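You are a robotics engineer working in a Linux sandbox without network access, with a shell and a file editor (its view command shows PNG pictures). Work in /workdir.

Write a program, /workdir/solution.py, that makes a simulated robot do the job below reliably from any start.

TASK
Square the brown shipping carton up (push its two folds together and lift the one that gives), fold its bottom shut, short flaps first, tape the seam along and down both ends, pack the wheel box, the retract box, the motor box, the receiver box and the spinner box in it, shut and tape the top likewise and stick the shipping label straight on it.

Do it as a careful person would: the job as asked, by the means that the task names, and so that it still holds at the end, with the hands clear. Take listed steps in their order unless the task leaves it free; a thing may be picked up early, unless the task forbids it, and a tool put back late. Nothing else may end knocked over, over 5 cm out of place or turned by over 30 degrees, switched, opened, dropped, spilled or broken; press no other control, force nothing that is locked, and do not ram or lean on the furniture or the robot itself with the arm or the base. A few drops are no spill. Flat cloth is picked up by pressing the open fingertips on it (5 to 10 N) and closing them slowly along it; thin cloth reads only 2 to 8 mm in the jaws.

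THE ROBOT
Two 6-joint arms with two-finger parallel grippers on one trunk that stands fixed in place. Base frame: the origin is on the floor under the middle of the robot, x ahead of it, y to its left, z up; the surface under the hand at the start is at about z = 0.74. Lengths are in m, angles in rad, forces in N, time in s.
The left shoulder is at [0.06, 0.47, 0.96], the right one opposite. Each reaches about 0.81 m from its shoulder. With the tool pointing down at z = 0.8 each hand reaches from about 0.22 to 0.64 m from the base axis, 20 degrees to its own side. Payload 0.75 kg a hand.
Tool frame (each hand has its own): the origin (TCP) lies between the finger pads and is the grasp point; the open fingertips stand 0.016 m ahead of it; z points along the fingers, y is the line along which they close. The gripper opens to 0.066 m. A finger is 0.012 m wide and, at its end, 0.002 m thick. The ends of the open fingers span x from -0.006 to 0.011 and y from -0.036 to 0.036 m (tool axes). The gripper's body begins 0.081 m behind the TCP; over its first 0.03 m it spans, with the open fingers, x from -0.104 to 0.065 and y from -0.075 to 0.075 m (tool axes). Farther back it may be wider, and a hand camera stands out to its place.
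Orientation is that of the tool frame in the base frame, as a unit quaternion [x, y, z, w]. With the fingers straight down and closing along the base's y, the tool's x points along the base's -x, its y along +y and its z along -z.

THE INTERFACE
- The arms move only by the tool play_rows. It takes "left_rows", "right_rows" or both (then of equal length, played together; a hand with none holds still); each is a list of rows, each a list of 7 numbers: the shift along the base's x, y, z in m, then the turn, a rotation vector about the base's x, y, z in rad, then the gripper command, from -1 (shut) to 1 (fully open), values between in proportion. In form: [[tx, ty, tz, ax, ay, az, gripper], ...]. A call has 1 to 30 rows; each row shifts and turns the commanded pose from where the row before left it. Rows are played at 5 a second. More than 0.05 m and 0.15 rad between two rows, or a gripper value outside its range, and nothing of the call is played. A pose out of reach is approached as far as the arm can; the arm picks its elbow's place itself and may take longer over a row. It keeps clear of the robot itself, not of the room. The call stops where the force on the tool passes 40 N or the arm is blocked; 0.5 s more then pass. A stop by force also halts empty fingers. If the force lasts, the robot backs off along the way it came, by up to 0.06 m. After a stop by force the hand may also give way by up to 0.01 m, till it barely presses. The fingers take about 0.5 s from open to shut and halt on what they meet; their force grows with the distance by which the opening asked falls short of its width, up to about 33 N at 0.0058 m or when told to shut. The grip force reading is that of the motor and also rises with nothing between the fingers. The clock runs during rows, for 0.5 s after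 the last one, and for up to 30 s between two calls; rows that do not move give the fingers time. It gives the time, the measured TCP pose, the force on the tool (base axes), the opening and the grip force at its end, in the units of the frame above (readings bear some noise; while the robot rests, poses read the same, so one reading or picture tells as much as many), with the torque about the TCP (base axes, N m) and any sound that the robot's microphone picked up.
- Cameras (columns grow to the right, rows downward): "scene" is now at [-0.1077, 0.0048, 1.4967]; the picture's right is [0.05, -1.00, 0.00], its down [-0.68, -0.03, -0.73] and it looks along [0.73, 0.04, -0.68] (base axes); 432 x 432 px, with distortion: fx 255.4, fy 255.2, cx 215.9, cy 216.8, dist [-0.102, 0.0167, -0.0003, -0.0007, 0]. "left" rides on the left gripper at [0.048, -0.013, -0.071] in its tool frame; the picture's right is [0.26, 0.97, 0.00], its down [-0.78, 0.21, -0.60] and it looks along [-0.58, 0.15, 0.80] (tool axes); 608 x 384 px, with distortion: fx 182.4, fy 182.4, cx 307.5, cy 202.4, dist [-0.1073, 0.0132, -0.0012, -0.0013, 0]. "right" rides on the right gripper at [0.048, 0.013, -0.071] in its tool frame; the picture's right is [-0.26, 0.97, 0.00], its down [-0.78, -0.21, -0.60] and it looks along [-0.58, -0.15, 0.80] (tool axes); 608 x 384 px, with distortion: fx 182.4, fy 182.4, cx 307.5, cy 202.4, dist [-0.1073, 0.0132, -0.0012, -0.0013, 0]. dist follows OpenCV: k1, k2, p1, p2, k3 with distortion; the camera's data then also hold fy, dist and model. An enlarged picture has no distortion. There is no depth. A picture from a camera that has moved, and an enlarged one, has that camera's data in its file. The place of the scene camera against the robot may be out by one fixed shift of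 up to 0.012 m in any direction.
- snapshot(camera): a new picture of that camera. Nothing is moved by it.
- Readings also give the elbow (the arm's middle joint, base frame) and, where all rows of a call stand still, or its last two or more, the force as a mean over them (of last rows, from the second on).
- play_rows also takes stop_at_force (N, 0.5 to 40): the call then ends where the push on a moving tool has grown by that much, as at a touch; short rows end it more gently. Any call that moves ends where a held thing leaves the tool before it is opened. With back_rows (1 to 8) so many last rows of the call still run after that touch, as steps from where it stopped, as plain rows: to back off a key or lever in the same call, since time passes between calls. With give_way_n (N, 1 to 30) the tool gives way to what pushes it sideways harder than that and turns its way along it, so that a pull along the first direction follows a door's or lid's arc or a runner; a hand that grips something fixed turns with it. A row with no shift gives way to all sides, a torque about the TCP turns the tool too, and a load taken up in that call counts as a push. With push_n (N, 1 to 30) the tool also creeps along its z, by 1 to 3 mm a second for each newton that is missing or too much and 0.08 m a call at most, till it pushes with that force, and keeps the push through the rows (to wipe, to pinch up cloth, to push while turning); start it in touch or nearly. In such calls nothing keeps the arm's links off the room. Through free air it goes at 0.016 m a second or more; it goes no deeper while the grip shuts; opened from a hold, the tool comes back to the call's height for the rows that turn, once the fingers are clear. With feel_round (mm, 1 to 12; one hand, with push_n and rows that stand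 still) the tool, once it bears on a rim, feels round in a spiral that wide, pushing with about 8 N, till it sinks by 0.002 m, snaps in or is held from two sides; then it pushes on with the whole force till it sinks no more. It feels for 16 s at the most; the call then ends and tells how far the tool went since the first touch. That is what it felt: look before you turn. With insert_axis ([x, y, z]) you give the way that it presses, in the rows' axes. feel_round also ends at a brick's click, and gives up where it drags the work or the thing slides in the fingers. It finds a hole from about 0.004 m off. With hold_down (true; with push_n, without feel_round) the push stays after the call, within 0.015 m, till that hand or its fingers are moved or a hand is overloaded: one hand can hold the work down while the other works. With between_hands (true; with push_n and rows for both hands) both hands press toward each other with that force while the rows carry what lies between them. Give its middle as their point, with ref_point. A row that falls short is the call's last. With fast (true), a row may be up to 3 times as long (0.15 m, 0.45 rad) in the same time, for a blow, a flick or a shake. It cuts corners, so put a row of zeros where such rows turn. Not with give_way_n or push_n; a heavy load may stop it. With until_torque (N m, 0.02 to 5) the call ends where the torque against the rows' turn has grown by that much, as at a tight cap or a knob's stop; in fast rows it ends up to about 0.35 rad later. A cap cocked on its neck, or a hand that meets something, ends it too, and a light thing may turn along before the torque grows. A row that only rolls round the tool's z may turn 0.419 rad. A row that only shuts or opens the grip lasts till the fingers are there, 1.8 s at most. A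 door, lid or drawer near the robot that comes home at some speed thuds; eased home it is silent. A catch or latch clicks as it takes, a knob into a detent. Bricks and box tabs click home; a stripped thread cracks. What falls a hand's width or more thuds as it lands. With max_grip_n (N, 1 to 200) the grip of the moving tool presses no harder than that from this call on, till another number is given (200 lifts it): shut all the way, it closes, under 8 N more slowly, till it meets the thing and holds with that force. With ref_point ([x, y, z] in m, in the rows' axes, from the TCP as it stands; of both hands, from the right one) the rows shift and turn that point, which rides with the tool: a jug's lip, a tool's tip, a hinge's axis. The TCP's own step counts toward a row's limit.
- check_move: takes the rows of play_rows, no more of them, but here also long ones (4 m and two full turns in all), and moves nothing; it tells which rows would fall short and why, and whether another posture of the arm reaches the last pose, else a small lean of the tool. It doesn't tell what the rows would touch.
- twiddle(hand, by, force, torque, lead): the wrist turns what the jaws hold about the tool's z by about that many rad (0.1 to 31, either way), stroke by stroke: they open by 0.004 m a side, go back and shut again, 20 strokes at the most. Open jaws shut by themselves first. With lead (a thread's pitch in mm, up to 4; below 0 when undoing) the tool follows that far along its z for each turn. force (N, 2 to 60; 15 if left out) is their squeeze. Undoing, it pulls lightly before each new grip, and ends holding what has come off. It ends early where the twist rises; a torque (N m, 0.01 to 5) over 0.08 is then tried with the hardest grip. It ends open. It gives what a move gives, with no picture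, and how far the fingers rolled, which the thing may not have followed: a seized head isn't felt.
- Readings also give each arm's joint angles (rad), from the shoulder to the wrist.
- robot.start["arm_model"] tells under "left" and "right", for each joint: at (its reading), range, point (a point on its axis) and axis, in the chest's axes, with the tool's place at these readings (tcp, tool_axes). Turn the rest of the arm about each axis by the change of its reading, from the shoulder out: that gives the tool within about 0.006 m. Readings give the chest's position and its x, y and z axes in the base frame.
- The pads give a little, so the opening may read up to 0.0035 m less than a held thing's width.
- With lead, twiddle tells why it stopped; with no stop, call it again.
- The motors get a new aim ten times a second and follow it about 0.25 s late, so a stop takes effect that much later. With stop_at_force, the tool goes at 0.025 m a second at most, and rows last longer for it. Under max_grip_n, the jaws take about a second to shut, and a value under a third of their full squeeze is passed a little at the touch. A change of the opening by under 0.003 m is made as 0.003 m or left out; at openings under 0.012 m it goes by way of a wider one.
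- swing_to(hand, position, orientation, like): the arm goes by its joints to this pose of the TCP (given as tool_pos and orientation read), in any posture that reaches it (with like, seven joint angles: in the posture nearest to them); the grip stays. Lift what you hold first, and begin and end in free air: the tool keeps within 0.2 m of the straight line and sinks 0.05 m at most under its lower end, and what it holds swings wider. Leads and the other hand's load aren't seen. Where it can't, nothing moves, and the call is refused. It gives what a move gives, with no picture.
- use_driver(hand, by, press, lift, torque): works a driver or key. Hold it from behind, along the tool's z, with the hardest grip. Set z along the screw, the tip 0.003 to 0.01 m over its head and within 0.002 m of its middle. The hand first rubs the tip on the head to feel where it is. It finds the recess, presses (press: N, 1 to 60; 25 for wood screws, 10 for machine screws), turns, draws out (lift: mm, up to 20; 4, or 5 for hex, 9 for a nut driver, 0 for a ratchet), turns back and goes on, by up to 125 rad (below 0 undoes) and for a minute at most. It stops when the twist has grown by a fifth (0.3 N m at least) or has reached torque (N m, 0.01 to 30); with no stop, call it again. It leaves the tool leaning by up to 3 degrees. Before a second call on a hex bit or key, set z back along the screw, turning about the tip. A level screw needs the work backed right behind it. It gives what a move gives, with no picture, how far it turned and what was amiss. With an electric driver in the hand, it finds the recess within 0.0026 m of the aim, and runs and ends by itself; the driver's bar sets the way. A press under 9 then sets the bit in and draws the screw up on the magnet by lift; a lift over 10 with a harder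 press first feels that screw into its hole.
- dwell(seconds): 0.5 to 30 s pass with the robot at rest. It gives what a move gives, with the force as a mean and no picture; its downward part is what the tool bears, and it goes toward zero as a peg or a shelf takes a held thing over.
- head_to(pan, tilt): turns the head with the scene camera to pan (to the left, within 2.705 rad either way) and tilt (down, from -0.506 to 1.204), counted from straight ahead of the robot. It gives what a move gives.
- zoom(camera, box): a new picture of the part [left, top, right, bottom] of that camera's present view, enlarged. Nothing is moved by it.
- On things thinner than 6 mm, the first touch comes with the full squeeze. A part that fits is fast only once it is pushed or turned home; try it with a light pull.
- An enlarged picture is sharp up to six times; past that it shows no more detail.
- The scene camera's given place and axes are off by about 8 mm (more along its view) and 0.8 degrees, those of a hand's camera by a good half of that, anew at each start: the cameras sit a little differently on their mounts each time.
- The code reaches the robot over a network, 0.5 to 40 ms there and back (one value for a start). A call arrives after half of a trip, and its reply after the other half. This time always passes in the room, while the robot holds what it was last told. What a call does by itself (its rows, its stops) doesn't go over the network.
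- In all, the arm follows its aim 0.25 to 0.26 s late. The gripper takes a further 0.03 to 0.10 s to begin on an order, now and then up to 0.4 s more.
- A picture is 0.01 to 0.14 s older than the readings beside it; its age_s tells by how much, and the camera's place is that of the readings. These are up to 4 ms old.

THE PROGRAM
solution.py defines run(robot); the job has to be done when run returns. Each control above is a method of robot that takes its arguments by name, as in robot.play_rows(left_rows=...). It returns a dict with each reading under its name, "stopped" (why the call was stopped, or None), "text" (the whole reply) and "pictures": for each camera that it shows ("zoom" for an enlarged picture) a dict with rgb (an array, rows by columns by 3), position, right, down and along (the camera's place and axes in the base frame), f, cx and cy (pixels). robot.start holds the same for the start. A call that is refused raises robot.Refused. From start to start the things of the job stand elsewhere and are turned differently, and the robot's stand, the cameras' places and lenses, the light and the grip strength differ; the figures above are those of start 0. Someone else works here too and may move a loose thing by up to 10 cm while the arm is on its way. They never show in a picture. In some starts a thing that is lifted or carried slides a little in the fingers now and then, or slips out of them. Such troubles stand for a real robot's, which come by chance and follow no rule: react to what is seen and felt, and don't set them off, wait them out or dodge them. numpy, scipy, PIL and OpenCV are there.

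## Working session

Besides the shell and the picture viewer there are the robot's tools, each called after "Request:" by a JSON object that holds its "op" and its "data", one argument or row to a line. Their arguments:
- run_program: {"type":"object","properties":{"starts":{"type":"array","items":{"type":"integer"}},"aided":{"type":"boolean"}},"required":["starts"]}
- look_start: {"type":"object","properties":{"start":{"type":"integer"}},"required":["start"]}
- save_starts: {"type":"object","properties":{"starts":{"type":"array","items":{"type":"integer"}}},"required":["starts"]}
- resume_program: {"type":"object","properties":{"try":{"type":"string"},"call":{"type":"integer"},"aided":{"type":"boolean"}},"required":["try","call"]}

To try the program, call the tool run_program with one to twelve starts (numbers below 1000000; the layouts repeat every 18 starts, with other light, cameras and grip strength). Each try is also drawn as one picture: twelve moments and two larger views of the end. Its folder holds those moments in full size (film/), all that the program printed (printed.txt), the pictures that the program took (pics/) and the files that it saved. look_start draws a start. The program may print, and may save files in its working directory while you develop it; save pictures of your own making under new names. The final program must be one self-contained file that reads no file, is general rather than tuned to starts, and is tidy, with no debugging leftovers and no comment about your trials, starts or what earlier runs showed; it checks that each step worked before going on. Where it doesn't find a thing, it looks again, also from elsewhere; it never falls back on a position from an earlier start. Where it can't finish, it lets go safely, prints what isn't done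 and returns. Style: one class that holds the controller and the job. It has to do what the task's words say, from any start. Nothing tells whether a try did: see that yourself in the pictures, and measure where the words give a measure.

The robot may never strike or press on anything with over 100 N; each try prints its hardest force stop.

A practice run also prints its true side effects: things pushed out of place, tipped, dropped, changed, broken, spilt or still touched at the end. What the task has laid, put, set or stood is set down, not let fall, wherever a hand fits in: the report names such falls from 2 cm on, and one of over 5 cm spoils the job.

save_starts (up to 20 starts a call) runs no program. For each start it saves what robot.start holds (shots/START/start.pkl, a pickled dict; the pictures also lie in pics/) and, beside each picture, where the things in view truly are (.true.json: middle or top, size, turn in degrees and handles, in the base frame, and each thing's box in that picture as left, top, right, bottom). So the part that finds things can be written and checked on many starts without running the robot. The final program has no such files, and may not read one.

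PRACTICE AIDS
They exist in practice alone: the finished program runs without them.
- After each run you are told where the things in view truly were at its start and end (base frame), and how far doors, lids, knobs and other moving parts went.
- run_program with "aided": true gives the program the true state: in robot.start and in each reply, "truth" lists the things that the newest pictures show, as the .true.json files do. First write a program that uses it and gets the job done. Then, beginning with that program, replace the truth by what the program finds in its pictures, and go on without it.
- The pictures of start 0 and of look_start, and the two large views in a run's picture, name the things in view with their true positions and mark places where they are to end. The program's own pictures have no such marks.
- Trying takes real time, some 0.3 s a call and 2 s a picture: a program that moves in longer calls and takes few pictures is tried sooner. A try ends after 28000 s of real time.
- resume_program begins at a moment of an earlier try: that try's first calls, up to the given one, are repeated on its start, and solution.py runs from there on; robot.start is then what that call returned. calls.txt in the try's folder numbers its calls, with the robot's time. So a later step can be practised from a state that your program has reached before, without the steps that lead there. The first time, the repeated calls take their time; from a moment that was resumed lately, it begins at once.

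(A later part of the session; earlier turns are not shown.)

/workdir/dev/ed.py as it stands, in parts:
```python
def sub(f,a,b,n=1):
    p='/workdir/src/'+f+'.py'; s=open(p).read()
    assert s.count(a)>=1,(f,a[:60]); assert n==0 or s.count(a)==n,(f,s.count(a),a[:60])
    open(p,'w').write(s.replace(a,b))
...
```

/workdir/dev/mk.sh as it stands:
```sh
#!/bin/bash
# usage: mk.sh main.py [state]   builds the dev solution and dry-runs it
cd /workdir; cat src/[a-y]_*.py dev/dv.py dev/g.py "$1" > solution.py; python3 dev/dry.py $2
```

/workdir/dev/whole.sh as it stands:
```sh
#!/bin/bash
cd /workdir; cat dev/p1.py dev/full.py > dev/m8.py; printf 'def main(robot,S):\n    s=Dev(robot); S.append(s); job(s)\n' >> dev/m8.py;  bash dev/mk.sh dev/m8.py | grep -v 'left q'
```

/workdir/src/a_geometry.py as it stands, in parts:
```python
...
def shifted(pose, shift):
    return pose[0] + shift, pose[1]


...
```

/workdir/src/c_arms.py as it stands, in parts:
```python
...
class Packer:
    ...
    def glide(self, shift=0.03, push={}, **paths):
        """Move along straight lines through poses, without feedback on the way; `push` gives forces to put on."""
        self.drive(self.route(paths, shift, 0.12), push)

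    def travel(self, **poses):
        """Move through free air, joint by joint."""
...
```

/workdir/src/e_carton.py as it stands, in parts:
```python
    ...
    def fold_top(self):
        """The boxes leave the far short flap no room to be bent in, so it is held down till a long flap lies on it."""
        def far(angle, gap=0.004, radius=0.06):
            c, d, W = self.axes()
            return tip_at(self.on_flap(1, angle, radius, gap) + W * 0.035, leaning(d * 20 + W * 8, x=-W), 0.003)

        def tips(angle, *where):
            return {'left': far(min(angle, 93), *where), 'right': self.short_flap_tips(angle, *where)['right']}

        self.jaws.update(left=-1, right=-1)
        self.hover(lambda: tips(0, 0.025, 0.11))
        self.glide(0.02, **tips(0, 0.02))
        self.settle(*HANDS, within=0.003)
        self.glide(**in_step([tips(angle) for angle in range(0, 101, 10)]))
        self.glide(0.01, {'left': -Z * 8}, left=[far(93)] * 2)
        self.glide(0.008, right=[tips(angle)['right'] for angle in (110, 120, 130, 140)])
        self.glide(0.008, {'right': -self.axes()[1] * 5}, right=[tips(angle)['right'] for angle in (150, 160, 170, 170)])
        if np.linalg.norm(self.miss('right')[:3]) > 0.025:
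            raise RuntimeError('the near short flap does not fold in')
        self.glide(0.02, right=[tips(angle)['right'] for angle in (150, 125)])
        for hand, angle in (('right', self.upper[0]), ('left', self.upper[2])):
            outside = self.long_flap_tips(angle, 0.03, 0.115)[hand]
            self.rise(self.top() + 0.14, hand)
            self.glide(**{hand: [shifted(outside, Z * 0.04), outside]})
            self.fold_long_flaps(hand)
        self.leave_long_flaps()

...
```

```bash
cd /workdir; cat > /tmp/e.py <<'E'
exec(open('dev/ed.py').read())
sub('src/e_carton.py',"""            self.glide(**{hand: [shifted(outside, Z * 0.04), outside]})
""","""            self.travel(**{hand: shifted(outside, Z * 0.04)})
            self.glide(**{hand: outside})
""")
E
python3 /tmp/e.py; bash dev/whole.sh | tail -5; cat src/d_sight.py src/g_pack.py src/h_label.py; cat dev/sum.sh
```

```text
  File "/workdir/solution.py", line 446, in solve
    raise RuntimeError(f'the {hand} hand cannot reach {pose[0].round(3)}')
RuntimeError: the right hand cannot reach [ 0.345 -0.009  0.992]

dry ok 434

    # Sight

    def look(self, camera, middle=None, size=None):
        """A view from a camera; with a middle and a size, an enlarged one of that space."""
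        joints = self.joints(camera) - self.bias[camera] if camera in HANDS else None
        if middle is None:
            picture = self.call('snapshot', camera=camera)['pictures'][camera]
        else:
            lens = self.corrected(dict(self.lens[camera], joints=joints))
            whole = vec(*lens['rgb'].shape[1::-1]) - 1
            part = whole * np.clip(size * lens['f'][0] / np.linalg.norm(middle - lens['pose'][0]) / whole[1], 0.17, 1)
            corner = np.clip(project(lens, middle) - part / 2, 0, whole - part)
            picture = self.call('zoom', camera=camera, box=[round(v) for v in (*corner, *corner + part)])['pictures']['zoom']
        view = make_view(picture, self.gain[camera])
        view.update(camera=camera, joints=joints, mount=view['pose'])
        if camera in HANDS:
            view['mount'] = compose(invert(forward(camera, joints)), view['pose'])
        if middle is None:
            self.lens[camera] = view
        return self.corrected(view)

    def corrected(self, view):
        return dict(view, pose=eye(view, self.bias.get(view['camera']), self.slip[view['camera']]))

    def solids(self, place, upper, rocked=0.0):
        rock = Z * TALL - turn(X, rocked) @ Z * TALL, turn(X, rocked)
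        return placed(compose(carton_pose(self.stance, *place), rock), carton_solids(place[3], upper, self.lower))

    def middle(self):
        return carton_pose(self.stance, *self.place)[0]

    def match(self, views, shear=0.5, flaps=1):
        """Fit the carton to the views and tell how well it fits; the numbers say how unsure its angles are."""
        likes = [likeness(v, 'carton', 'tape') for v in views]
        if self.stance == 'lying':
            shear, flaps = shear if shear > 1 else 0.01, 0.01

        def draw(x):
            solids = self.solids(x[:4], x[4:8], x[8])
            return [project(v, solids) for v in views]

        guess = np.r_[self.place, self.upper, 0]
        spread = np.r_[0.04, 0.04, 12, shear, np.ones(4) * flaps, 2 if self.stance == 'upright' and len(views) > 1 else 0.01]
        rough = overlay(lambda x: draw(np.r_[x, guess[4:]]), self.place, spread[:4] * vec(1, 1, 1, shear > 1), likes)[0]
        x, quality = fit(draw, np.r_[rough, guess[4:]], guess, spread, views, likes, (10, 6, 3))
        return x[:4], x[4:8], quality

    def survey(self, cameras=CAMERAS, **unsure):
        """Find the carton anew and tell how far it is from where it was thought to be."""
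        for size in (0.55, 0.9):
            place, upper, quality = self.match([self.look(c, self.middle(), size) for c in cameras], **unsure)
            if quality > 0.55:
                change = np.linalg.norm((place - self.place) * vec(1, 1, 0.002, 0))
                self.place, self.upper = place, upper
                return change
        raise RuntimeError('the carton is not seen in the shape that it should have')

    def tell_apart(self, *states):
        """Find in which of the states the carton is: each a stance, a place and the angles of the upper and lower flaps."""
        views, qualities = [self.look(c, vec(0.4, 0.02, 0.82), 0.65) for c in CAMERAS], []
        for self.stance, self.place, self.upper, self.lower in states:
            qualities.append(self.match(views, shear=10, flaps=5)[2])
        self.stance, self.place, self.upper, self.lower = states[np.argmax(qualities)]
        self.survey(shear=10, flaps=5)

    def locate(self, layers, views, pose_of, guesses, spread, dark=0):
        """Fit a thing, given as layers of solids with their colours, from the best of some guesses."""
        seen = [(v, solids, likeness(v, *colours, dark=dark)) for v in views for solids, colours in layers]
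        likes = [like for _, _, like in seen]

        def draw(x):
            pose = pose_of(x)
            return [project(v, placed(pose, solids)) for v, solids, _ in seen]

        rough = max((overlay(draw, guess, spread, likes) for guess in guesses), key=lambda found: found[1])[0]
        return fit(draw, rough, rough, spread, [v for v, _, _ in seen], likes, (8, 5, 3))

    def patches(self, view, colour, z, least, most):
        """Middles of the patches of a colour over the table whose area, in m2 at the level z, is in the range."""
        mask = cv2.morphologyEx((likeness(view, colour) > 0).astype(np.uint8), cv2.MORPH_CLOSE, np.ones((5, 5)))
        mask = cv2.morphologyEx(mask, cv2.MORPH_OPEN, np.ones((3, 3)))
        found = []
        for outline in cv2.findContours(mask, cv2.RETR_EXTERNAL, cv2.CHAIN_APPROX_NONE)[0]:
            points = on_level(view, outline[:, 0].astype(float), z)[:, :2]
            x, y = points.mean(0)
            if 0.15 < x < 0.85 and abs(y) < 0.68 and least < cv2.contourArea(points.astype(np.float32)) < most:
                found.append((x, y))
        return found

    def balance(self, views):
        """Take the white balance of a camera from the carton's board."""
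        solids = self.solids(self.place, self.upper)
        board = [v['rgb'][(paint(project(v, solids), v['rgb'].shape[:2]) > 0) & (likeness(v, 'warm') > 0)] for v in views]
        if sum(map(len, board)) < 500:
            raise RuntimeError('the flat carton is not found')
        gain = CARD_RGB / np.median(np.concatenate(board), axis=0)
        self.gain[views[0]['camera']] *= gain
        return [tinted(v, gain) for v in views]

    def centre_on_fingers(self, views):
        """The shift of a hand camera on its mount, from the outline of the open fingers."""
        view = dict(views[0], rgb=np.percentile([v['rgb'] for v in views], 85, axis=0))
        dark = np.where(view['rgb'].max(2) < 0.3, 1, -1).astype(np.float32)
        return fit(lambda x: [project(dict(view, pose=shifted(view['mount'], x)), FINGERS)],
                   np.zeros(3), np.zeros(3), np.full(3, 0.005), [view], [dark], (14, 7, 3, 2))[0]

    def calibrate(self):
        """Find the joints' and the cameras' errors from many views of the flat carton's outline."""
        self.call('head_to', pan=0.0, tilt=0.85)
        self.park(*HANDS)
        self.balance([self.look('scene')])
        for _ in range(3):
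            self.survey(['scene'])
            views = {h: [self.look(h)] for h in HANDS}
            for q in OUTLOOKS:
                self.travel(**{h: forward(h, q) for h in HANDS})
                for h in HANDS:
                    views[h].append(self.look(h))
            self.park(*HANDS)
            if self.survey(['scene']) < 0.004 and self.adjust(views) > 0.7:
                return
        raise RuntimeError('the cameras do not agree about the flat carton')

    def adjust(self, views):
        views = {c: self.balance(v) for c, v in dict(views, scene=[self.look('scene', self.middle(), 0.6)]).items()}
        likes = {c: [likeness(v, 'carton') for v in views[c]] for c in CAMERAS}

        def draw(x, cameras=CAMERAS):
            solids = self.solids(np.r_[x[:3], self.place[3]], self.upper)
            errors = dict(zip(CAMERAS, x[3:].reshape(3, 2, 6)))
            return [project(dict(v, pose=eye(v, *errors[c])), solids) for c in cameras for v in views[c]]

        arm, mount = vec(0.02, 0.02, 0.02, 0.04, 0.04, 0.05), np.repeat([0.0005, 0.005], 3)
        spread = np.r_[0.03, 0.03, 3, arm, np.repeat([0.008, 0.012], 3), arm, mount, arm, mount]
        guess = np.r_[self.place[:3], np.zeros(36)]
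        for h, at in zip(HANDS, (15, 27)):
            guess[at + 6:at + 9] = self.centre_on_fingers(views[h])
        x = guess.copy()
        for h, at in zip(HANDS, (15, 27)):
            x[at:at + 6] = overlay(lambda b: draw(np.r_[x[:at], b, x[at + 6:]], [h]), np.zeros(6), arm, likes[h])[0]
        x, quality = fit(draw, x, guess, spread, *(sum((a[c] for c in CAMERAS), []) for a in (views, likes)), (12, 8, 4, 3, 3))
        self.place[:3] = x[:3]
        for c, (bias, slip) in zip(CAMERAS, x[3:].reshape(3, 2, 6)):
            self.slip[c] = slip
            if c in HANDS:
                self.goal[c] = self.goal[c] + bias - self.bias[c]
                self.bias[c] = bias
        return quality

    # The boxes

    def fit_box(self, name, view, guesses, spread):
        """Place, turn and height of a box's middle."""
        return self.locate(box_layers(name), [view], lambda x: flat_pose(*x), guesses, spread)

    def find_box(self, name):
        """Look for a box on the table, from more and more sides."""
        level, area = TABLE + BOXES[name][2] / 2, BOXES[name][:2].prod()
        for camera, outlook in (('scene', None), ('right', None), ('right', 4), ('right', 0), ('scene', 0)):
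            if outlook is not None:
                self.travel(right=forward('right', OUTLOOKS[outlook]))
            found = [(None, 0)]
            for x, y in self.patches(self.look(camera), name, level, 0.4 * area, 4 * area):
                if np.linalg.norm(vec(x, y) - shoulder('right')[:2]) < 0.79:
                    view = self.look(camera, vec(x, y, level), 0.2)
                    guesses = [vec(x, y, yaw, level) for yaw in range(0, 180, 30)]
                    found.append(self.fit_box(name, view, guesses, vec(0.015, 0.015, 12, 0.0001)))
            place, quality = max(found, key=lambda pair: pair[1])
            if quality > 0.6:
                return place
        raise RuntimeError(f'the {name} box is not found')

    def box_grasp(self, name, place):
        """The box's pose, x towards the shoulder, and the hand's pose on it, leaning as much as the reach asks for."""
        size, behind = BOXES[name], STOWAGE[name][1]
        home = bearing(shoulder('right')[:2] - place[:2])
        box = flat_pose(*place[:2], home + wrap(place[2] - home, 90 if size[0] < 0.058 else 180), place[3])
        for lean in range(STOWAGE[name][3][1] - 4, 29):
            hand = compose(box, (vec(behind, 0, max(0.024, size[2] - 0.012) - size[2] / 2), leaning(X * lean, x=X)))
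            if stretch('right', hand) < 0.56:
                break
        return box, hand

    def draw_box(self, name, place):
        """Draw a box that is out of reach nearer, with the fingertips on the near part of its top."""
        box = flat_pose(*place[:3], TABLE + BOXES[name][2])
        way = unit((shoulder('right') - box[0]) * vec(1, 1, 0))
        spot = placed(box, np.sign(way @ box[1]) * (BOXES[name] / 2 - 0.5 * BOXES[name][2] - 0.003))
        lean = np.degrees(np.arcsin(np.clip((np.linalg.norm((shoulder('right') - spot)[:2]) - 0.575) / 0.216, 0.1, sin(36))))

        def tip(shift):
            return tip_at(spot + shift, leaning(way * lean, x=way), 0.009)

        self.jaws['right'] = -1
        self.travel(right=tip(Z * 0.07))
        self.glide(0.015, right=tip(Z * 0.008))
        self.settle('right', within=0.003, tries=2)
        self.glide(0.01, {'right': -Z * 4}, right=tip(Z * 0))
        self.glide(0.008, {'right': way * 2 - Z * 4}, right=tip(way * 0.07))
        self.rise(0.9, 'right')
        self.park('right')

    def take_box(self, name):
        """Pick a box up; returns its pose in the hand."""
        for _ in range(7):
            place = self.find_box(name)
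            box, hand = self.box_grasp(name, place)
            if stretch('right', hand) > 0.574:
                self.draw_box(name, place)
                continue
            self.jaws['right'] = 1
            self.travel(right=shifted(hand, Z * 0.11))
            for rise in (0.06, 0.036):
                self.glide(right=shifted(hand, Z * rise))
                self.settle('right', within=0.0015)
                seen, quality = self.fit_box(name, self.look('right'), [place], vec(0.008, 0.008, 6, 0.002))
                if quality < 0.55 or np.linalg.norm((seen - place)[:2]) > 0.018:
                    break
                place, (box, hand) = seen, self.box_grasp(name, seen)
            else:
                self.glide(0.01, right=shifted(hand, Z * 0.032))
                self.settle('right', within=0.0012)
                self.glide(0.01, right=hand)
                self.settle('right', within=0.003, tries=2)
                if np.linalg.norm(self.miss('right')[:3]) < 0.007:
                    self.grip(4, right=-1)
                    if -0.006 < self.gap('right') - BOXES[name][1] < 0.004:
                        held = compose(invert(self.pose('right')), box)
                        self.rise(0.87, 'right')
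                        return held[0] * vec(1, 0, 1), compose(invert(hand), box)[1]
                    self.grip(right=1)
            self.rise(0.87, 'right')
            self.park('right')
        raise RuntimeError(f'the {name} box cannot be taken')

    def feel_box(self, name, held):
        """How the box sits in the fingers, as the hand camera sees it."""
        def pose_of(x):
            return compose((vec(x[0], 0, x[1]), turn(Y, x[2])), held)

        hand = self.pose('right')
        x, quality = self.locate(box_layers(name), [self.look('right')], lambda x: compose(hand, pose_of(x)),
                                 [np.zeros(3)], vec(0.005, 0.003, 5))
        return pose_of(x) if quality > 0.5 else held

    def stow_box(self, name, held):
        """Lower the held box into the carton, slide it to its place and let go."""
        def hand(along, lean, level):
            c, d, W = self.axes()
            R = leaning(-d * lean, x=-d)
            corners = placed((np.zeros(3), R @ held[1]), CUBE * BOXES[name])
            return c + d * along + Z * (level - corners[:, 2].min()) - R @ held[0], R

        under, _, sinking, set_down = STOWAGE[name]
        level = self.packed.get(under, TABLE + 2 * BOARD + 0.001)
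        rim = self.middle()[2] + TALL + BOARD + FLAP
        self.glide(right=(self.target('right')[0] * vec(0.9, 1, 0) + vec(0.006, 0, rim + 0.06), self.target('right')[1]))
        self.hover(lambda: {'right': hand(0.0, 28, rim + 0.025)})
        self.settle('right', within=0.003)
        held = self.feel_box(name, held)
        self.glide(right=[hand(0.0, 28, rim), hand(*sinking, rim - 0.075)])
        self.settle('right')
        self.glide(0.015, right=hand(*sinking, level + 0.02))
        self.settle('right')
        self.glide(0.008, right=[hand(*sinking, level + 0.005), hand(*set_down, level + 0.004), hand(*set_down, level - 0.003)])
        if self.miss('right')[2] > 0.018:
            raise RuntimeError(f'the {name} box does not go into the carton')
        self.grip(right=1)
        self.relax('right')
        self.packed[name] = level + BOXES[name][2]
        self.glide(right=[hand(*set_down, level + 0.03), hand(*sinking, max(level + 0.04, rim - 0.075)), hand(0.0, 28, rim + 0.025)])
        self.park('right')

    # The label

    def fit_label(self, views, guesses, spread):
        return self.locate([(CUBE[None] * LABEL, ['label'])], views, lambda x: flat_pose(*x), guesses, spread, dark=-1)

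    def find_label(self):
        """The label's pose on its feeder, x away from the robot."""
        area = LABEL[:2].prod()
        for camera in ('scene', 'left'):
            found = [(None, 0)]
            for x, y in self.patches(self.look(camera), 'label', LABEL_LEVEL, 0.4 * area, 1.8 * area):
                view = self.look(camera, vec(x, y, LABEL_LEVEL), 0.22)
                guesses = [vec(x, y, yaw, LABEL_LEVEL) for yaw in (-30, 0, 30)]
                found.append(self.fit_label([view], guesses, vec(0.015, 0.015, 12, 0.0001)))
            place, quality = max(found, key=lambda pair: pair[1])
            if quality > 0.6:
                return flat_pose(*place[:2], wrap(place[2], 180), place[3])
        raise RuntimeError('the label is not found')

    def take_label(self):
        """Pinch the end of the label that stands out from the feeder and draw it off."""
        def hand(back, rise=0.0):
            p, R = compose(lay, LABEL_GRASP)
            return tip_at(p + R @ Z * TIP - R @ Z * back + Z * rise, turn(R @ X, 12) @ R)

        lay = self.find_label()
        self.jaws['left'] = -0.2
        for _ in range(4):
            self.travel(left=hand(0.045, 0.12))
            last, lay = lay, self.find_label()
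            if np.linalg.norm(lay[0] - last[0]) < 0.02:
                break
        self.glide(left=hand(0.045))
        self.settle('left')
        self.glide(0.01, left=hand(0))
        self.settle('left')
        self.grip(5, left=-1)
        self.glide(0.01, left=[shifted(hand(0), -lay[1] @ X * back + Z * rise) for back, rise in ((0.1, 0.005), (0.11, 0.04))])
        self.rise(1.0, 'left')

    def label_pose(self, grasp, arc, slope, rise=0.0, back=0.0):
        """The left hand's pose for the label, taut and `arc` degrees up from its far edge's place on the left flap."""
        c, d, W = self.axes()
        free = LABEL[0] - 0.015
        spot = c + d * (LABEL[0] / 2 - free * cos(arc) - back) + W * 0.043 + Z * (self.top() + free * sin(arc) + rise)
        return compose((spot, turn(Z, self.place[2]) @ turn(Y, slope)), shifted(grasp, X * (free - LABEL[0] / 2)))

    def feel_label(self):
        """The hand's pose on the label, as the scene camera sees it."""
        def pose_of(x):
            pinch = placed(LABEL_GRASP, Z * TIP)
            return compose(invert(LABEL_GRASP), (pinch + vec(*x[:2], 0) - turn(Z, x[2]) @ pinch, turn(Z, x[2])))

        def draw(x):
            return [project(view, placed(compose(hand, pose_of(x)), label_solids(x[3])))]

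        hand = self.pose('left')
        view = self.look('scene', placed(hand, Z * 0.05), 0.22)
        likes, guess, spread = [likeness(view, 'label')], vec(0, 0, 0, 16), vec(0.003, 0.003, 4, 3)
        x, quality = fit(draw, overlay(draw, guess, spread, likes)[0], guess, spread, [view], likes, (10, 6, 3))
        if quality < 0.3:
            raise RuntimeError('the label is not in the hand')
        return invert(pose_of(x))

    def stick_label(self):
        """Lay the label on the carton, far edge first, let go of it and press it down."""
        def tips(along, rise):
            c, d, W = self.axes()
            return tip_at(c + d * along + W * 0.043 + Z * (self.top() + rise), leaning(-d * 10, x=d), 0.003)

        self.take_label()
        self.hover(lambda: {'left': self.label_pose(LABEL_GRASP, 33, 22, 0.03)})
        self.settle('left')
        grasp = self.feel_label()
        self.glide(0.006, left=self.label_pose(grasp, 33, 22, 0.015))
        self.settle('left', within=0.0015)
        self.glide(0.006, left=[self.label_pose(grasp, *stage) for stage in ((33, 22), (22, 32), (11, 42, 0, -0.002))])
        self.grip(left=-0.6)
        self.glide(0.005, left=[self.label_pose(grasp, 11, 42, -0.004, back) for back in (0.02, 0.045)])
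        self.rise(self.top() + 0.1, 'left')
        self.park('left')
        self.survey()
        self.travel(left=tips(0.04, 0.05))
        for along in (0.042, 0, -0.042):
            self.glide(0.015, left=tips(along, 0.012))
            self.glide(0.008, {'left': -Z * 7}, left=[tips(along, 0)] * 3)
            self.glide(0.015, left=tips(along, 0.02))
        self.rise(self.top() + 0.1, 'left')
        self.park('left')
        self.survey()
        c, d, W = self.axes()
        guess = np.r_[(c + W * 0.043)[:2], self.place[2], self.top()]
        place, quality = self.fit_label([self.look('scene', self.middle(), 0.35)], [guess], vec(0.01, 0.01, 6, 0.0001))
        if quality < 0.6 or abs(place[2] - self.place[2]) > 6:
            raise RuntimeError('the label does not lie flat and straight')
#!/bin/bash
# short summary of each start of a run
for d in /workdir/runs/$1_start*; do echo "== $(basename $d): $(grep SAVED $d/printed.txt | awk '{printf "%s ",$2}' | sed 's/[0-9][0-9]//g') [$(grep SAVED $d/printed.txt | tail -1 | cut -d' ' -f2-)]"; grep -v '^ *$' $d/printed.txt | grep 'leant\|stopped\|thud\|Error\|ALL DONE\|OOR\|Stopped\|Trouble\|label s\|snap, rip\|Refused' | sed 's/; the commanded pose is now the measured one//; s/ play_rows>/>/' | cut -c1-150 | tail -${N:-5}; doneTraceback (most recent call last):
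  File "/tmp/e.py", line 2, in <module>
    sub('src/e_carton.py',"""            self.glide(**{hand: [shifted(outside, Z * 0.04), outside]})
    ~~~^^^^^^^^^^^^^^^^^^^^^^^^^^^^^^^^^^^^^^^^^^^^^^^^^^^^^^^^^^^^^^^^^^^^^^^^^^^^^^^^^^^^^^^^^^^^^
    ""","""            self.travel(**{hand: shifted(outside, Z * 0.04)})
    ^^^^^^^^^^^^^^^^^^^^^^^^^^^^^^^^^^^^^^^^^^^^^^^^^^^^^^^^^^^^^^^^^^^^
                self.glide(**{hand: outside})
                ^^^^^^^^^^^^^^^^^^^^^^^^^^^^^
    """)
    ^^^^
  File "<string>", line 2, in sub
FileNotFoundError: [Errno 2] No such file or directory: '/workdir/src/src/e_carton.py.py'
```

```bash
cd /workdir; cat dev/ed.py; sed -i "s#'src/e_carton.py'#'e_carton'#" /tmp/e.py; python3 /tmp/e.py; bash dev/whole.sh | tail -3 | cut -c1-200
```

```text
def sub(f,a,b,n=1):
    p='/workdir/src/'+f+'.py'; s=open(p).read()
    assert s.count(a)>=1,(f,a[:60]); assert n==0 or s.count(a)==n,(f,s.count(a),a[:60])
    open(p,'w').write(s.replace(a,b))
def cut(f,a,b,new):
    p='/workdir/src/'+f+'.py'; s=open(p).read(); i=s.index(a); j=s.index(b,i+1) if b else len(s)
    open(p,'w').write(s[:i]+new+s[j:])
dry ok 644
```

Request:
{"op": "run_program", "data": {
  "starts": [36,37,38,39,40,41,42,43,44,45,46,47],
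  "aided": true
}}

```text
start 36: the program ran to its end; ended at 976 s after 797 calls; force stops 0; side effects: none; picture: runs/091_start36/film.png
truly, at the start (base frame, m): wheel box middle [0.574, -0.255, 0.755], turned 174.0 degrees; brown shipping carton inside top [0.382, 0.096, 0.828], turned -59.0 degrees; retract box middle [0.674, -0.387, 0.756], turned 120.0 degrees; motor box middle [0.35, -0.248, 0.76], turned -6.0 degrees; receiver box middle [0.406, -0.356, 0.752], turned 38.0 degrees; spinner box middle [0.512, -0.379, 0.761], turned -54.0 degrees; shipping label middle [0.515, 0.472, 0.815], turned -88.0 degrees; brown shipping carton back bottom flap middle [0.427, -0.076, 0.752], turned to 0.0 degrees (shut 90.0, open 0.0); brown shipping carton left bottom flap middle [0.325, 0.102, 0.749], turned to 0.0 degrees (shut 90.0, open 0.0); brown shipping carton front bottom flap middle [0.339, 0.07, 0.742], turned to 0.0 degrees (shut 90.0, open 0.0); brown shipping carton left wall middle [0.402, 0.149, 0.749], turned to 2.0 degrees (shut 90.0, open 0.0); brown shipping carton back wall middle [0.507, -0.027, 0.752], turned to 178.0 degrees (shut 90.0, open 0.0); brown shipping carton left top flap middle [0.479, 0.195, 0.749], turned to 0.0 degrees (shut 90.0, open 0.0); brown shipping carton front top flap middle [0.501, 0.167, 0.742], turned to 0.0 degrees (shut 90.0, open 0.0); brown shipping carton back top flap middle [0.588, 0.021, 0.752], turned to 0.0 degrees (shut 90.0, open 0.0); red tape gun middle [0.454, 0.33, 0.769], turned 0.0 degrees
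truly, at the end (base frame, m): brown shipping carton middle [0.416, -0.008, 0.792], turned -140.0 degrees; shipping label middle [0.333, 0.094, 0.846], turned -50.0 degrees; red tape gun middle [0.458, 0.341, 0.769], turned 4.0 degrees; brown shipping carton back top flap middle [0.336, 0.095, 0.844], turned to 88.8 degrees (shut 90.0, open 0.0); brown shipping carton left top flap middle [0.421, 0.112, 0.839], turned to 89.7 degrees (shut 90.0, open 0.0); label feeder middle [0.541, 0.473, 0.777], turned -88.0 degrees; brown shipping carton back wall middle [0.308, 0.128, 0.792], turned to 88.3 degrees (shut 90.0, open 0.0); brown shipping carton left wall middle [0.455, 0.139, 0.792], turned to 91.7 degrees (shut 90.0, open 0.0); brown shipping carton front top flap middle [0.388, 0.025, 0.844], turned to 89.2 degrees (shut 90.0, open 0.0); brown shipping carton left bottom flap middle [0.421, 0.112, 0.745], turned to 89.7 degrees (shut 90.0, open 0.0); brown shipping carton right top flap middle [0.302, 0.009, 0.838], turned to 91.4 degrees (shut 90.0, open 0.0)
truly, parts that move: brown shipping carton back bottom flap turns from 90 (shut) to 0 (open) degrees: 0 at the start, -19.6 to 90.3 on the way, 90 at the end; brown shipping carton left bottom flap turns from 90 (shut) to 0 (open) degrees: 0 at the start, -1.2 to 172 on the way, 89.7 at the end; brown shipping carton front bottom flap turns from 90 (shut) to 0 (open) degrees: 0 at the start, -3.4 to 90.3 on the way, 90 at the end; brown shipping carton left wall turns from 90 (shut) to 0 (open) degrees: 2 at the start, 2 to 103 on the way, 91.7 at the end; brown shipping carton back wall turns from 90 (shut) to 0 (open) degrees: 178 at the start, 77 to 178 on the way, 88.3 at the end; brown shipping carton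 left top flap turns from 90 (shut) to 0 (open) degrees: 0 at the start, -1.6 to 93.4 on the way, 89.7 at the end; brown shipping carton front top flap turns from 90 (shut) to 0 (open) degrees: 0 at the start, -36.5 to 90.3 on the way, 89.2 at the end; brown shipping carton back top flap turns from 90 (shut) to 0 (open) degrees: 0 at the start, -41.3 to 90.3 on the way, 88.8 at the end

start 37: the program ran to its end; ended at 127 s after 135 calls; force stops 0; side effects: none; picture: runs/091_start37/film.png
truly, at the start (base frame, m): wheel box middle [0.37, -0.4, 0.755], turned -113.0 degrees; brown shipping carton inside top [0.287, 0.048, 0.828], turned -81.0 degrees; retract box middle [0.528, -0.247, 0.756], turned 24.0 degrees; motor box middle [0.321, -0.295, 0.76], turned 160.0 degrees; receiver box middle [0.419, -0.266, 0.752], turned 126.0 degrees; spinner box middle [0.481, -0.39, 0.761], turned -28.0 degrees; shipping label middle [0.458, 0.476, 0.815], turned -93.0 degrees; brown shipping carton left wall middle [0.326, 0.09, 0.749], turned to 2.0 degrees (shut 90.0, open 0.0); brown shipping carton left top flap middle [0.414, 0.103, 0.749], turned to 0.0 degrees (shut 90.0, open 0.0); brown shipping carton left bottom flap middle [0.237, 0.076, 0.749], turned to 0.0 degrees (shut 90.0, open 0.0); brown shipping carton front top flap middle [0.424, 0.069, 0.742], turned to 0.0 degrees (shut 90.0, open 0.0); brown shipping carton front bottom flap middle [0.238, 0.041, 0.742], turned to 0.0 degrees (shut 90.0, open 0.0); brown shipping carton back wall middle [0.356, -0.113, 0.752], turned to 178.0 degrees (shut 90.0, open 0.0); brown shipping carton back bottom flap middle [0.264, -0.127, 0.752], turned to 0.0 degrees (shut 90.0,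 open 0.0); brown shipping carton back top flap middle [0.449, -0.099, 0.752], turned to 0.0 degrees (shut 90.0, open 0.0); red tape gun middle [0.467, 0.309, 0.769], turned 3.0 degrees
truly, at the end (base frame, m): wheel box middle [0.37, -0.4, 0.755], turned -113.0 degrees; brown shipping carton inside top [0.411, 0.065, 0.828], turned -81.0 degrees; retract box middle [0.528, -0.252, 0.756], turned 22.0 degrees; motor box middle [0.321, -0.295, 0.76], turned 160.0 degrees; receiver box middle [0.419, -0.266, 0.752], turned 126.0 degrees; spinner box middle [0.481, -0.39, 0.761], turned -28.0 degrees; shipping label middle [0.458, 0.476, 0.815], turned -93.0 degrees; label feeder middle [0.484, 0.475, 0.777], turned -93.0 degrees; red tape gun middle [0.473, 0.314, 0.769], turned 5.0 degrees; brown shipping carton right bottom flap middle [0.398, -0.144, 0.745], turned to 0.0 degrees (shut 90.0, open 0.0); brown shipping carton back bottom flap middle [0.388, -0.11, 0.752], turned to 0.0 degrees (shut 90.0, open 0.0); brown shipping carton left bottom flap middle [0.361, 0.093, 0.749], turned to 0.0 degrees (shut 90.0, open 0.0); brown shipping carton left wall middle [0.45, 0.107, 0.749], turned to 2.0 degrees (shut 90.0, open 0.0); brown shipping carton right wall middle [0.486, -0.131, 0.745], turned to 2.0 degrees (shut 90.0, open 0.0); brown shipping carton back wall middle [0.481, -0.096, 0.752], turned to 178.0 degrees (shut 90.0, open 0.0)
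truly, parts that move: brown shipping carton left wall turns from 90 (shut) to 0 (open) degrees: 2 at the start, 2 to 2 on the way, 2 at the end; brown shipping carton left top flap turns from 90 (shut) to 0 (open) degrees: 0 at the start, 0 to 0 on the way, 0 at the end; brown shipping carton left bottom flap turns from 90 (shut) to 0 (open) degrees: 0 at the start, 0 to 0 on the way, 0 at the end; brown shipping carton front top flap turns from 90 (shut) to 0 (open) degrees: 0 at the start, 0 to 0.1 on the way, 0.1 at the end; brown shipping carton front bottom flap turns from 90 (shut) to 0 (open) degrees: 0 at the start, 0 to 0.1 on the way, 0.1 at the end; brown shipping carton back wall turns from 90 (shut) to 0 (open) degrees: 178 at the start, 178 to 178 on the way, 178 at the end; brown shipping carton back bottom flap turns from 90 (shut) to 0 (open) degrees: 0 at the start, 0 to 0 on the way, 0 at the end; brown shipping carton back top flap turns from 90 (shut) to 0 (open) degrees: 0 at the start, 0 to 0 on the way, 0 at the end

start 38: the program ran to its end; ended at 150 s after 140 calls; force stops 0; side effects: none; picture: runs/091_start38/film.png
truly, at the start (base frame, m): wheel box middle [0.671, -0.089, 0.755], turned -4.0 degrees; brown shipping carton inside top [0.445, 0.059, 0.828], turned -97.0 degrees; retract box middle [0.334, -0.293, 0.756], turned 108.0 degrees; motor box middle [0.41, -0.411, 0.76], turned -150.0 degrees; receiver box middle [0.575, -0.354, 0.752], turned -37.0 degrees; spinner box middle [0.447, -0.291, 0.761], turned -167.0 degrees; shipping label middle [0.592, 0.473, 0.815], turned -93.0 degrees; brown shipping carton left bottom flap middle [0.404, 0.099, 0.749], turned to 0.0 degrees (shut 90.0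, open 0.0); brown shipping carton front bottom flap middle [0.396, 0.065, 0.742], turned to 0.0 degrees (shut 90.0, open 0.0); brown shipping carton back bottom flap middle [0.376, -0.104, 0.752], turned to 0.0 degrees (shut 90.0, open 0.0); brown shipping carton back wall middle [0.469, -0.115, 0.752], turned to 178.0 degrees (shut 90.0, open 0.0); brown shipping carton left wall middle [0.493, 0.089, 0.749], turned to 2.0 degrees (shut 90.0, open 0.0); brown shipping carton back top flap middle [0.563, -0.125, 0.752], turned to 0.0 degrees (shut 90.0, open 0.0); brown shipping carton left top flap middle [0.582, 0.079, 0.749], turned to 0.0 degrees (shut 90.0, open 0.0); brown shipping carton front top flap middle [0.582, 0.043, 0.742], turned to 0.0 degrees (shut 90.0, open 0.0); red tape gun middle [0.482, 0.319, 0.769], turned 2.0 degrees
truly, at the end (base frame, m): wheel box middle [0.671, -0.089, 0.755], turned -4.0 degrees; brown shipping carton inside top [0.269, 0.086, 0.828], turned -91.0 degrees; retract box middle [0.334, -0.293, 0.756], turned 108.0 degrees; motor box middle [0.41, -0.411, 0.76], turned -150.0 degrees; receiver box middle [0.575, -0.354, 0.752], turned -37.0 degrees; spinner box middle [0.428, -0.294, 0.761], turned -164.0 degrees; shipping label middle [0.592, 0.473, 0.815], turned -93.0 degrees; red tape gun middle [0.482, 0.319, 0.769], turned 2.0 degrees; brown shipping carton right wall middle [0.311, -0.12, 0.745], turned to 2.1 degrees (shut 90.0, open 0.0); brown shipping carton left wall middle [0.314, 0.121, 0.749], turned to 2.1 degrees (shut 90.0, open 0.0); brown shipping carton right top flap middle [0.401, -0.12, 0.746], turned to 1.0 degrees (shut 90.0, open 0.0); brown shipping carton left top flap middle [0.404, 0.12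, 0.749], turned to -0.9 degrees (shut 90.0, open 0.0); label feeder middle [0.618, 0.472, 0.777], turned -93.0 degrees; brown shipping carton left bottom flap middle [0.224, 0.122, 0.749], turned to -0.5 degrees (shut 90.0, open 0.0); brown shipping carton right bottom flap middle [0.221, -0.118, 0.745], turned to -0.1 degrees (shut 90.0, open 0.0); brown shipping carton back wall middle [0.312, -0.084, 0.752], turned to 177.9 degrees (shut 90.0, open 0.0)
truly, parts that move: brown shipping carton left bottom flap turns from 90 (shut) to 0 (open) degrees: 0 at the start, -0.5 to 0 on the way, -0.5 at the end; brown shipping carton front bottom flap turns from 90 (shut) to 0 (open) degrees: 0 at the start, 0 to 0.8 on the way, 0.8 at the end; brown shipping carton back bottom flap turns from 90 (shut) to 0 (open) degrees: 0 at the start, -29.1 to 0 on the way, -9.8 at the end; brown shipping carton back wall turns from 90 (shut) to 0 (open) degrees: 178 at the start, 86.1 to 178 on the way, 177.9 at the end; brown shipping carton left wall turns from 90 (shut) to 0 (open) degrees: 2 at the start, 2 to 93.9 on the way, 2.1 at the end; brown shipping carton back top flap turns from 90 (shut) to 0 (open) degrees: 0 at the start, -1.2 to 0 on the way, -0.8 at the end; brown shipping carton left top flap turns from 90 (shut) to 0 (open) degrees: 0 at the start, -4.9 to 0 on the way, -0.9 at the end; brown shipping carton front top flap turns from 90 (shut) to 0 (open) degrees: 0 at the start, 0 to 5.5 on the way, 0.9 at the end

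start 39: the program ran to its end; ended at 131 s after 120 calls; force stops 0; side effects: none; picture: runs/091_start39/film.png
truly, at the start (base frame, m): wheel box middle [0.436, -0.371, 0.755], turned 79.0 degrees; brown shipping carton inside top [0.442, 0.102, 0.828], turned -103.0 degrees; retract box middle [0.56, -0.344, 0.756], turned -180.0 degrees; motor box middle [0.45, -0.261, 0.76], turned 44.0 degrees; receiver box middle [0.652, -0.152, 0.752], turned -111.0 degrees; spinner box middle [0.662, -0.257, 0.761], turned -126.0 degrees; shipping label middle [0.563, 0.471, 0.815], turned -92.0 degrees; brown shipping carton front bottom flap middle [0.394, 0.113, 0.742], turned to 0.0 degrees (shut 90.0, open 0.0); brown shipping carton left bottom flap middle [0.406, 0.146, 0.749], turned to 0.0 degrees (shut 90.0, open 0.0); brown shipping carton back bottom flap middle [0.356, -0.053, 0.752], turned to 0.0 degrees (shut 90.0, open 0.0); brown shipping carton left wall middle [0.493, 0.126, 0.749], turned to 2.0 degrees (shut 90.0, open 0.0); brown shipping carton right bottom flap middle [0.352, -0.088, 0.745], turned to -0.0 degrees (shut 90.0, open 0.0); brown shipping carton back wall middle [0.447, -0.074, 0.752], turned to 178.0 degrees (shut 90.0, open 0.0); brown shipping carton right wall middle [0.439, -0.108, 0.745], turned to 2.0 degrees (shut 90.0, open 0.0); brown shipping carton left top flap middle [0.581, 0.106, 0.749], turned to 0.0 degrees (shut 90.0, open 0.0); brown shipping carton front top flap middle [0.577, 0.071, 0.742], turned to 0.0 degrees (shut 90.0, open 0.0)
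truly, at the end (base frame, m): brown shipping carton middle [0.432, 0.091, 0.876], turned -99.0 degrees; wheel box middle [0.436, -0.371, 0.755], turned 79.0 degrees; brown shipping carton inside top [0.518, 0.078, 0.921], turned -99.0 degrees; retract box middle [0.56, -0.344, 0.756], turned -180.0 degrees; motor box middle [0.438, -0.262, 0.76], turned 43.0 degrees; spinner box middle [0.662, -0.257, 0.761], turned -126.0 degrees; shipping label middle [0.563, 0.471, 0.815], turned -92.0 degrees; brown shipping carton right bottom flap middle [0.432, -0.112, 0.966], turned to -0.1 degrees (shut 90.0, open 0.0); brown shipping carton left bottom flap middle [0.471, 0.126, 0.966], turned to 0.0 degrees (shut 90.0, open 0.0); brown shipping carton front bottom flap middle [0.433, 0.091, 0.97], turned to 0.1 degrees (shut 90.0, open 0.0); brown shipping carton right wall middle [0.432, -0.112, 0.876], turned to 20.1 degrees (shut 90.0, open 0.0); brown shipping carton left wall middle [0.471, 0.126, 0.876], turned to 20.1 degrees (shut 90.0, open 0.0); brown shipping carton back bottom flap middle [0.474, -0.077, 0.97], turned to -4.8 degrees (shut 90.0, open 0.0); red tape gun middle [0.53, 0.314, 0.769], turned 2.0 degrees; brown shipping carton back wall middle [0.47, -0.076, 0.876], turned to 159.9 degrees (shut 90.0, open 0.0); brown shipping carton right top flap middle [0.432, -0.112, 0.787], turned to 0.7 degrees (shut 90.0, open 0.0)
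truly, parts that move: brown shipping carton front bottom flap turns from 90 (shut) to 0 (open) degrees: 0 at the start, 0 to 0.1 on the way, 0.1 at the end; brown shipping carton left bottom flap turns from 90 (shut) to 0 (open) degrees: 0 at the start, 0 to 0 on the way, 0 at the end; brown shipping carton back bottom flap turns from 90 (shut) to 0 (open) degrees: 0 at the start, -17.4 to 0 on the way, -4.8 at the end; brown shipping carton left wall turns from 90 (shut) to 0 (open) degrees: 2 at the start, 2 to 93.2 on the way, 20.1 at the end; brown shipping carton right bottom flap turns from 90 (shut) to 0 (open) degrees: -0 at the start, -0.1 to -0 on the way, -0.1 at the end; brown shipping carton back wall turns from 90 (shut) to 0 (open) degrees: 178 at the start, 86.8 to 178 on the way, 159.9 at the end; brown shipping carton right wall turns from 90 (shut) to 0 (open) degrees: 2 at the start, 2 to 27 on the way, 20.1 at the end; brown shipping carton left top flap turns from 90 (shut) to 0 (open) degrees: 0 at the start, -1.6 to 0 on the way, -1.4 at the end

start 40: the program ran to its end; ended at 420 s after 337 calls; force stops 1, the hardest at 50 N; side effects: spare wheel box is still touched; spares carton front top is still touched; picture: runs/091_start40/film.png
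truly, at the start (base frame, m): wheel box middle [0.366, -0.387, 0.755], turned -169.0 degrees; brown shipping carton inside top [0.422, 0.08, 0.828], turned -91.0 degrees; retract box middle [0.563, -0.346, 0.756], turned 84.0 degrees; motor box middle [0.365, -0.271, 0.76], turned -16.0 degrees; receiver box middle [0.669, -0.248, 0.752], turned 104.0 degrees; spinner box middle [0.658, -0.131, 0.761], turned -149.0 degrees; shipping label middle [0.48, 0.471, 0.815], turned -86.0 degrees; brown shipping carton left bottom flap middle [0.378, 0.116, 0.749], turned to 0.0 degrees (shut 90.0, open 0.0); brown shipping carton front bottom flap middle [0.373, 0.081, 0.742], turned to 0.0 degrees (shut 90.0, open 0.0); brown shipping carton left wall middle [0.468, 0.114, 0.749], turned to 2.0 degrees (shut 90.0, open 0.0); brown shipping carton back bottom flap middle [0.369, -0.088, 0.752], turned to 0.0 degrees (shut 90.0, open 0.0); red tape gun middle [0.446, 0.317, 0.769], turned 5.0 degrees; brown shipping carton left top flap middle [0.558, 0.112, 0.749], turned to 0.0 degrees (shut 90.0, open 0.0); brown shipping carton back wall middle [0.462, -0.091, 0.752], turned to 178.0 degrees (shut 90.0, open 0.0); brown shipping carton right wall middle [0.461, -0.126, 0.745], turned to 2.0 degrees (shut 90.0, open 0.0); brown shipping carton back top flap middle [0.556, -0.093, 0.752], turned to 0.0 degrees (shut 90.0, open 0.0)
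truly, at the end (base frame, m): brown shipping carton middle [0.352, 0.099, 0.792], turned -160.0 degrees; wheel box middle [0.404, 0.046, 0.771], turned -144.0 degrees; brown shipping carton inside top [0.323, 0.181, 0.748], turned -160.0 degrees; retract box middle [0.563, -0.346, 0.756], turned 84.0 degrees; motor box middle [0.365, -0.271, 0.76], turned -16.0 degrees; receiver box middle [0.669, -0.248, 0.752], turned 104.0 degrees; spinner box middle [0.658, -0.131, 0.761], turned -149.0 degrees; shipping label middle [0.48, 0.471, 0.815], turned -86.0 degrees; brown shipping carton front bottom flap middle [0.338, 0.14, 0.742], turned to 90.0 degrees (shut 90.0, open 0.0); brown shipping carton front top flap middle [0.356, 0.09, 0.885], turned to -12.5 degrees (shut 90.0, open 0.0); brown shipping carton left bottom flap middle [0.399, 0.21, 0.745], turned to 89.8 degrees (shut 90.0, open 0.0); brown shipping carton left wall middle [0.44, 0.223, 0.792], turned to 92.1 degrees (shut 90.0, open 0.0); brown shipping carton back bottom flap middle [0.314, 0.224, 0.742], turned to 90.0 degrees (shut 90.0, open 0.0); brown shipping carton back top flap middle [0.296, 0.274, 0.885], turned to -14.2 degrees (shut 90.0, open 0.0); brown shipping carton right wall middle [0.211, 0.141, 0.792], turned to 92.1 degrees (shut 90.0, open 0.0); brown shipping carton left top flap middle [0.441, 0.224, 0.882], turned to -1.1 degrees (shut 90.0, open 0.0)
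truly, parts that move: brown shipping carton left bottom flap turns from 90 (shut) to 0 (open) degrees: 0 at the start, 0 to 172 on the way, 89.8 at the end; brown shipping carton front bottom flap turns from 90 (shut) to 0 (open) degrees: 0 at the start, -3.3 to 90.3 on the way, 90 at the end; brown shipping carton left wall turns from 90 (shut) to 0 (open) degrees: 2 at the start, 2 to 101.1 on the way, 92.1 at the end; brown shipping carton back bottom flap turns from 90 (shut) to 0 (open) degrees: 0 at the start, -15.7 to 90.3 on the way, 90 at the end; brown shipping carton left top flap turns from 90 (shut) to 0 (open) degrees: 0 at the start, -1.4 to 0 on the way, -1.1 at the end; brown shipping carton back wall turns from 90 (shut) to 0 (open) degrees: 178 at the start, 78.9 to 178 on the way, 87.9 at the end; brown shipping carton right wall turns from 90 (shut) to 0 (open) degrees: 2 at the start, 2 to 101.1 on the way, 92.1 at the end; brown shipping carton back top flap turns from 90 (shut) to 0 (open) degrees: 0 at the start, -35.6 to 2.6 on the way, -14.2 at the end

start 41: the program ran to its end; ended at 826 s after 679 calls; force stops 0; side effects: none; picture: runs/091_start41/film.png
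truly, at the start (base frame, m): wheel box middle [0.549, -0.226, 0.755], turned 5.0 degrees; brown shipping carton inside top [0.39, 0.105, 0.828], turned -90.0 degrees; retract box middle [0.455, -0.412, 0.756], turned -5.0 degrees; motor box middle [0.296, -0.28, 0.76], turned 18.0 degrees; receiver box middle [0.636, -0.187, 0.752], turned 76.0 degrees; spinner box middle [0.356, -0.363, 0.761], turned -173.0 degrees; shipping label middle [0.52, 0.465, 0.815], turned -90.0 degrees; brown shipping carton left bottom flap middle [0.345, 0.14, 0.749], turned to 0.0 degrees (shut 90.0, open 0.0); brown shipping carton front bottom flap middle [0.341, 0.105, 0.742], turned to 0.0 degrees (shut 90.0, open 0.0); brown shipping carton left wall middle [0.435, 0.14, 0.749], turned to 2.0 degrees (shut 90.0, open 0.0); brown shipping carton back bottom flap middle [0.341, -0.065, 0.752], turned to 0.0 degrees (shut 90.0, open 0.0); brown shipping carton back wall middle [0.435, -0.065, 0.752], turned to 178.0 degrees (shut 90.0, open 0.0); brown shipping carton left top flap middle [0.525, 0.14, 0.749], turned to 0.0 degrees (shut 90.0, open 0.0); red tape gun middle [0.453, 0.331, 0.769], turned 0.0 degrees; brown shipping carton front top flap middle [0.529, 0.105, 0.742], turned to 0.0 degrees (shut 90.0, open 0.0); brown shipping carton back top flap middle [0.529, -0.065, 0.752], turned to 0.0 degrees (shut 90.0, open 0.0)
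truly, at the end (base frame, m): brown shipping carton middle [0.416, -0.012, 0.792], turned -141.0 degrees; shipping label middle [0.332, 0.089, 0.845], turned -51.0 degrees; red tape gun middle [0.457, 0.332, 0.769], turned 1.0 degrees; brown shipping carton back top flap middle [0.339, 0.093, 0.843], turned to 89.9 degrees (shut 90.0, open 0.0); brown shipping carton left top flap middle [0.424, 0.108, 0.839], turned to 89.7 degrees (shut 90.0, open 0.0); label feeder middle [0.546, 0.465, 0.777], turned -90.0 degrees; brown shipping carton back wall middle [0.312, 0.126, 0.792], turned to 88.1 degrees (shut 90.0, open 0.0); brown shipping carton left wall middle [0.459, 0.134, 0.792], turned to 91.9 degrees (shut 90.0, open 0.0); brown shipping carton front top flap middle [0.389, 0.021, 0.843], turned to 89.9 degrees (shut 90.0, open 0.0); brown shipping carton left bottom flap middle [0.424, 0.108, 0.745], turned to 89.7 degrees (shut 90.0, open 0.0); brown shipping carton right top flap middle [0.304, 0.006, 0.839], turned to 90.6 degrees (shut 90.0, open 0.0)
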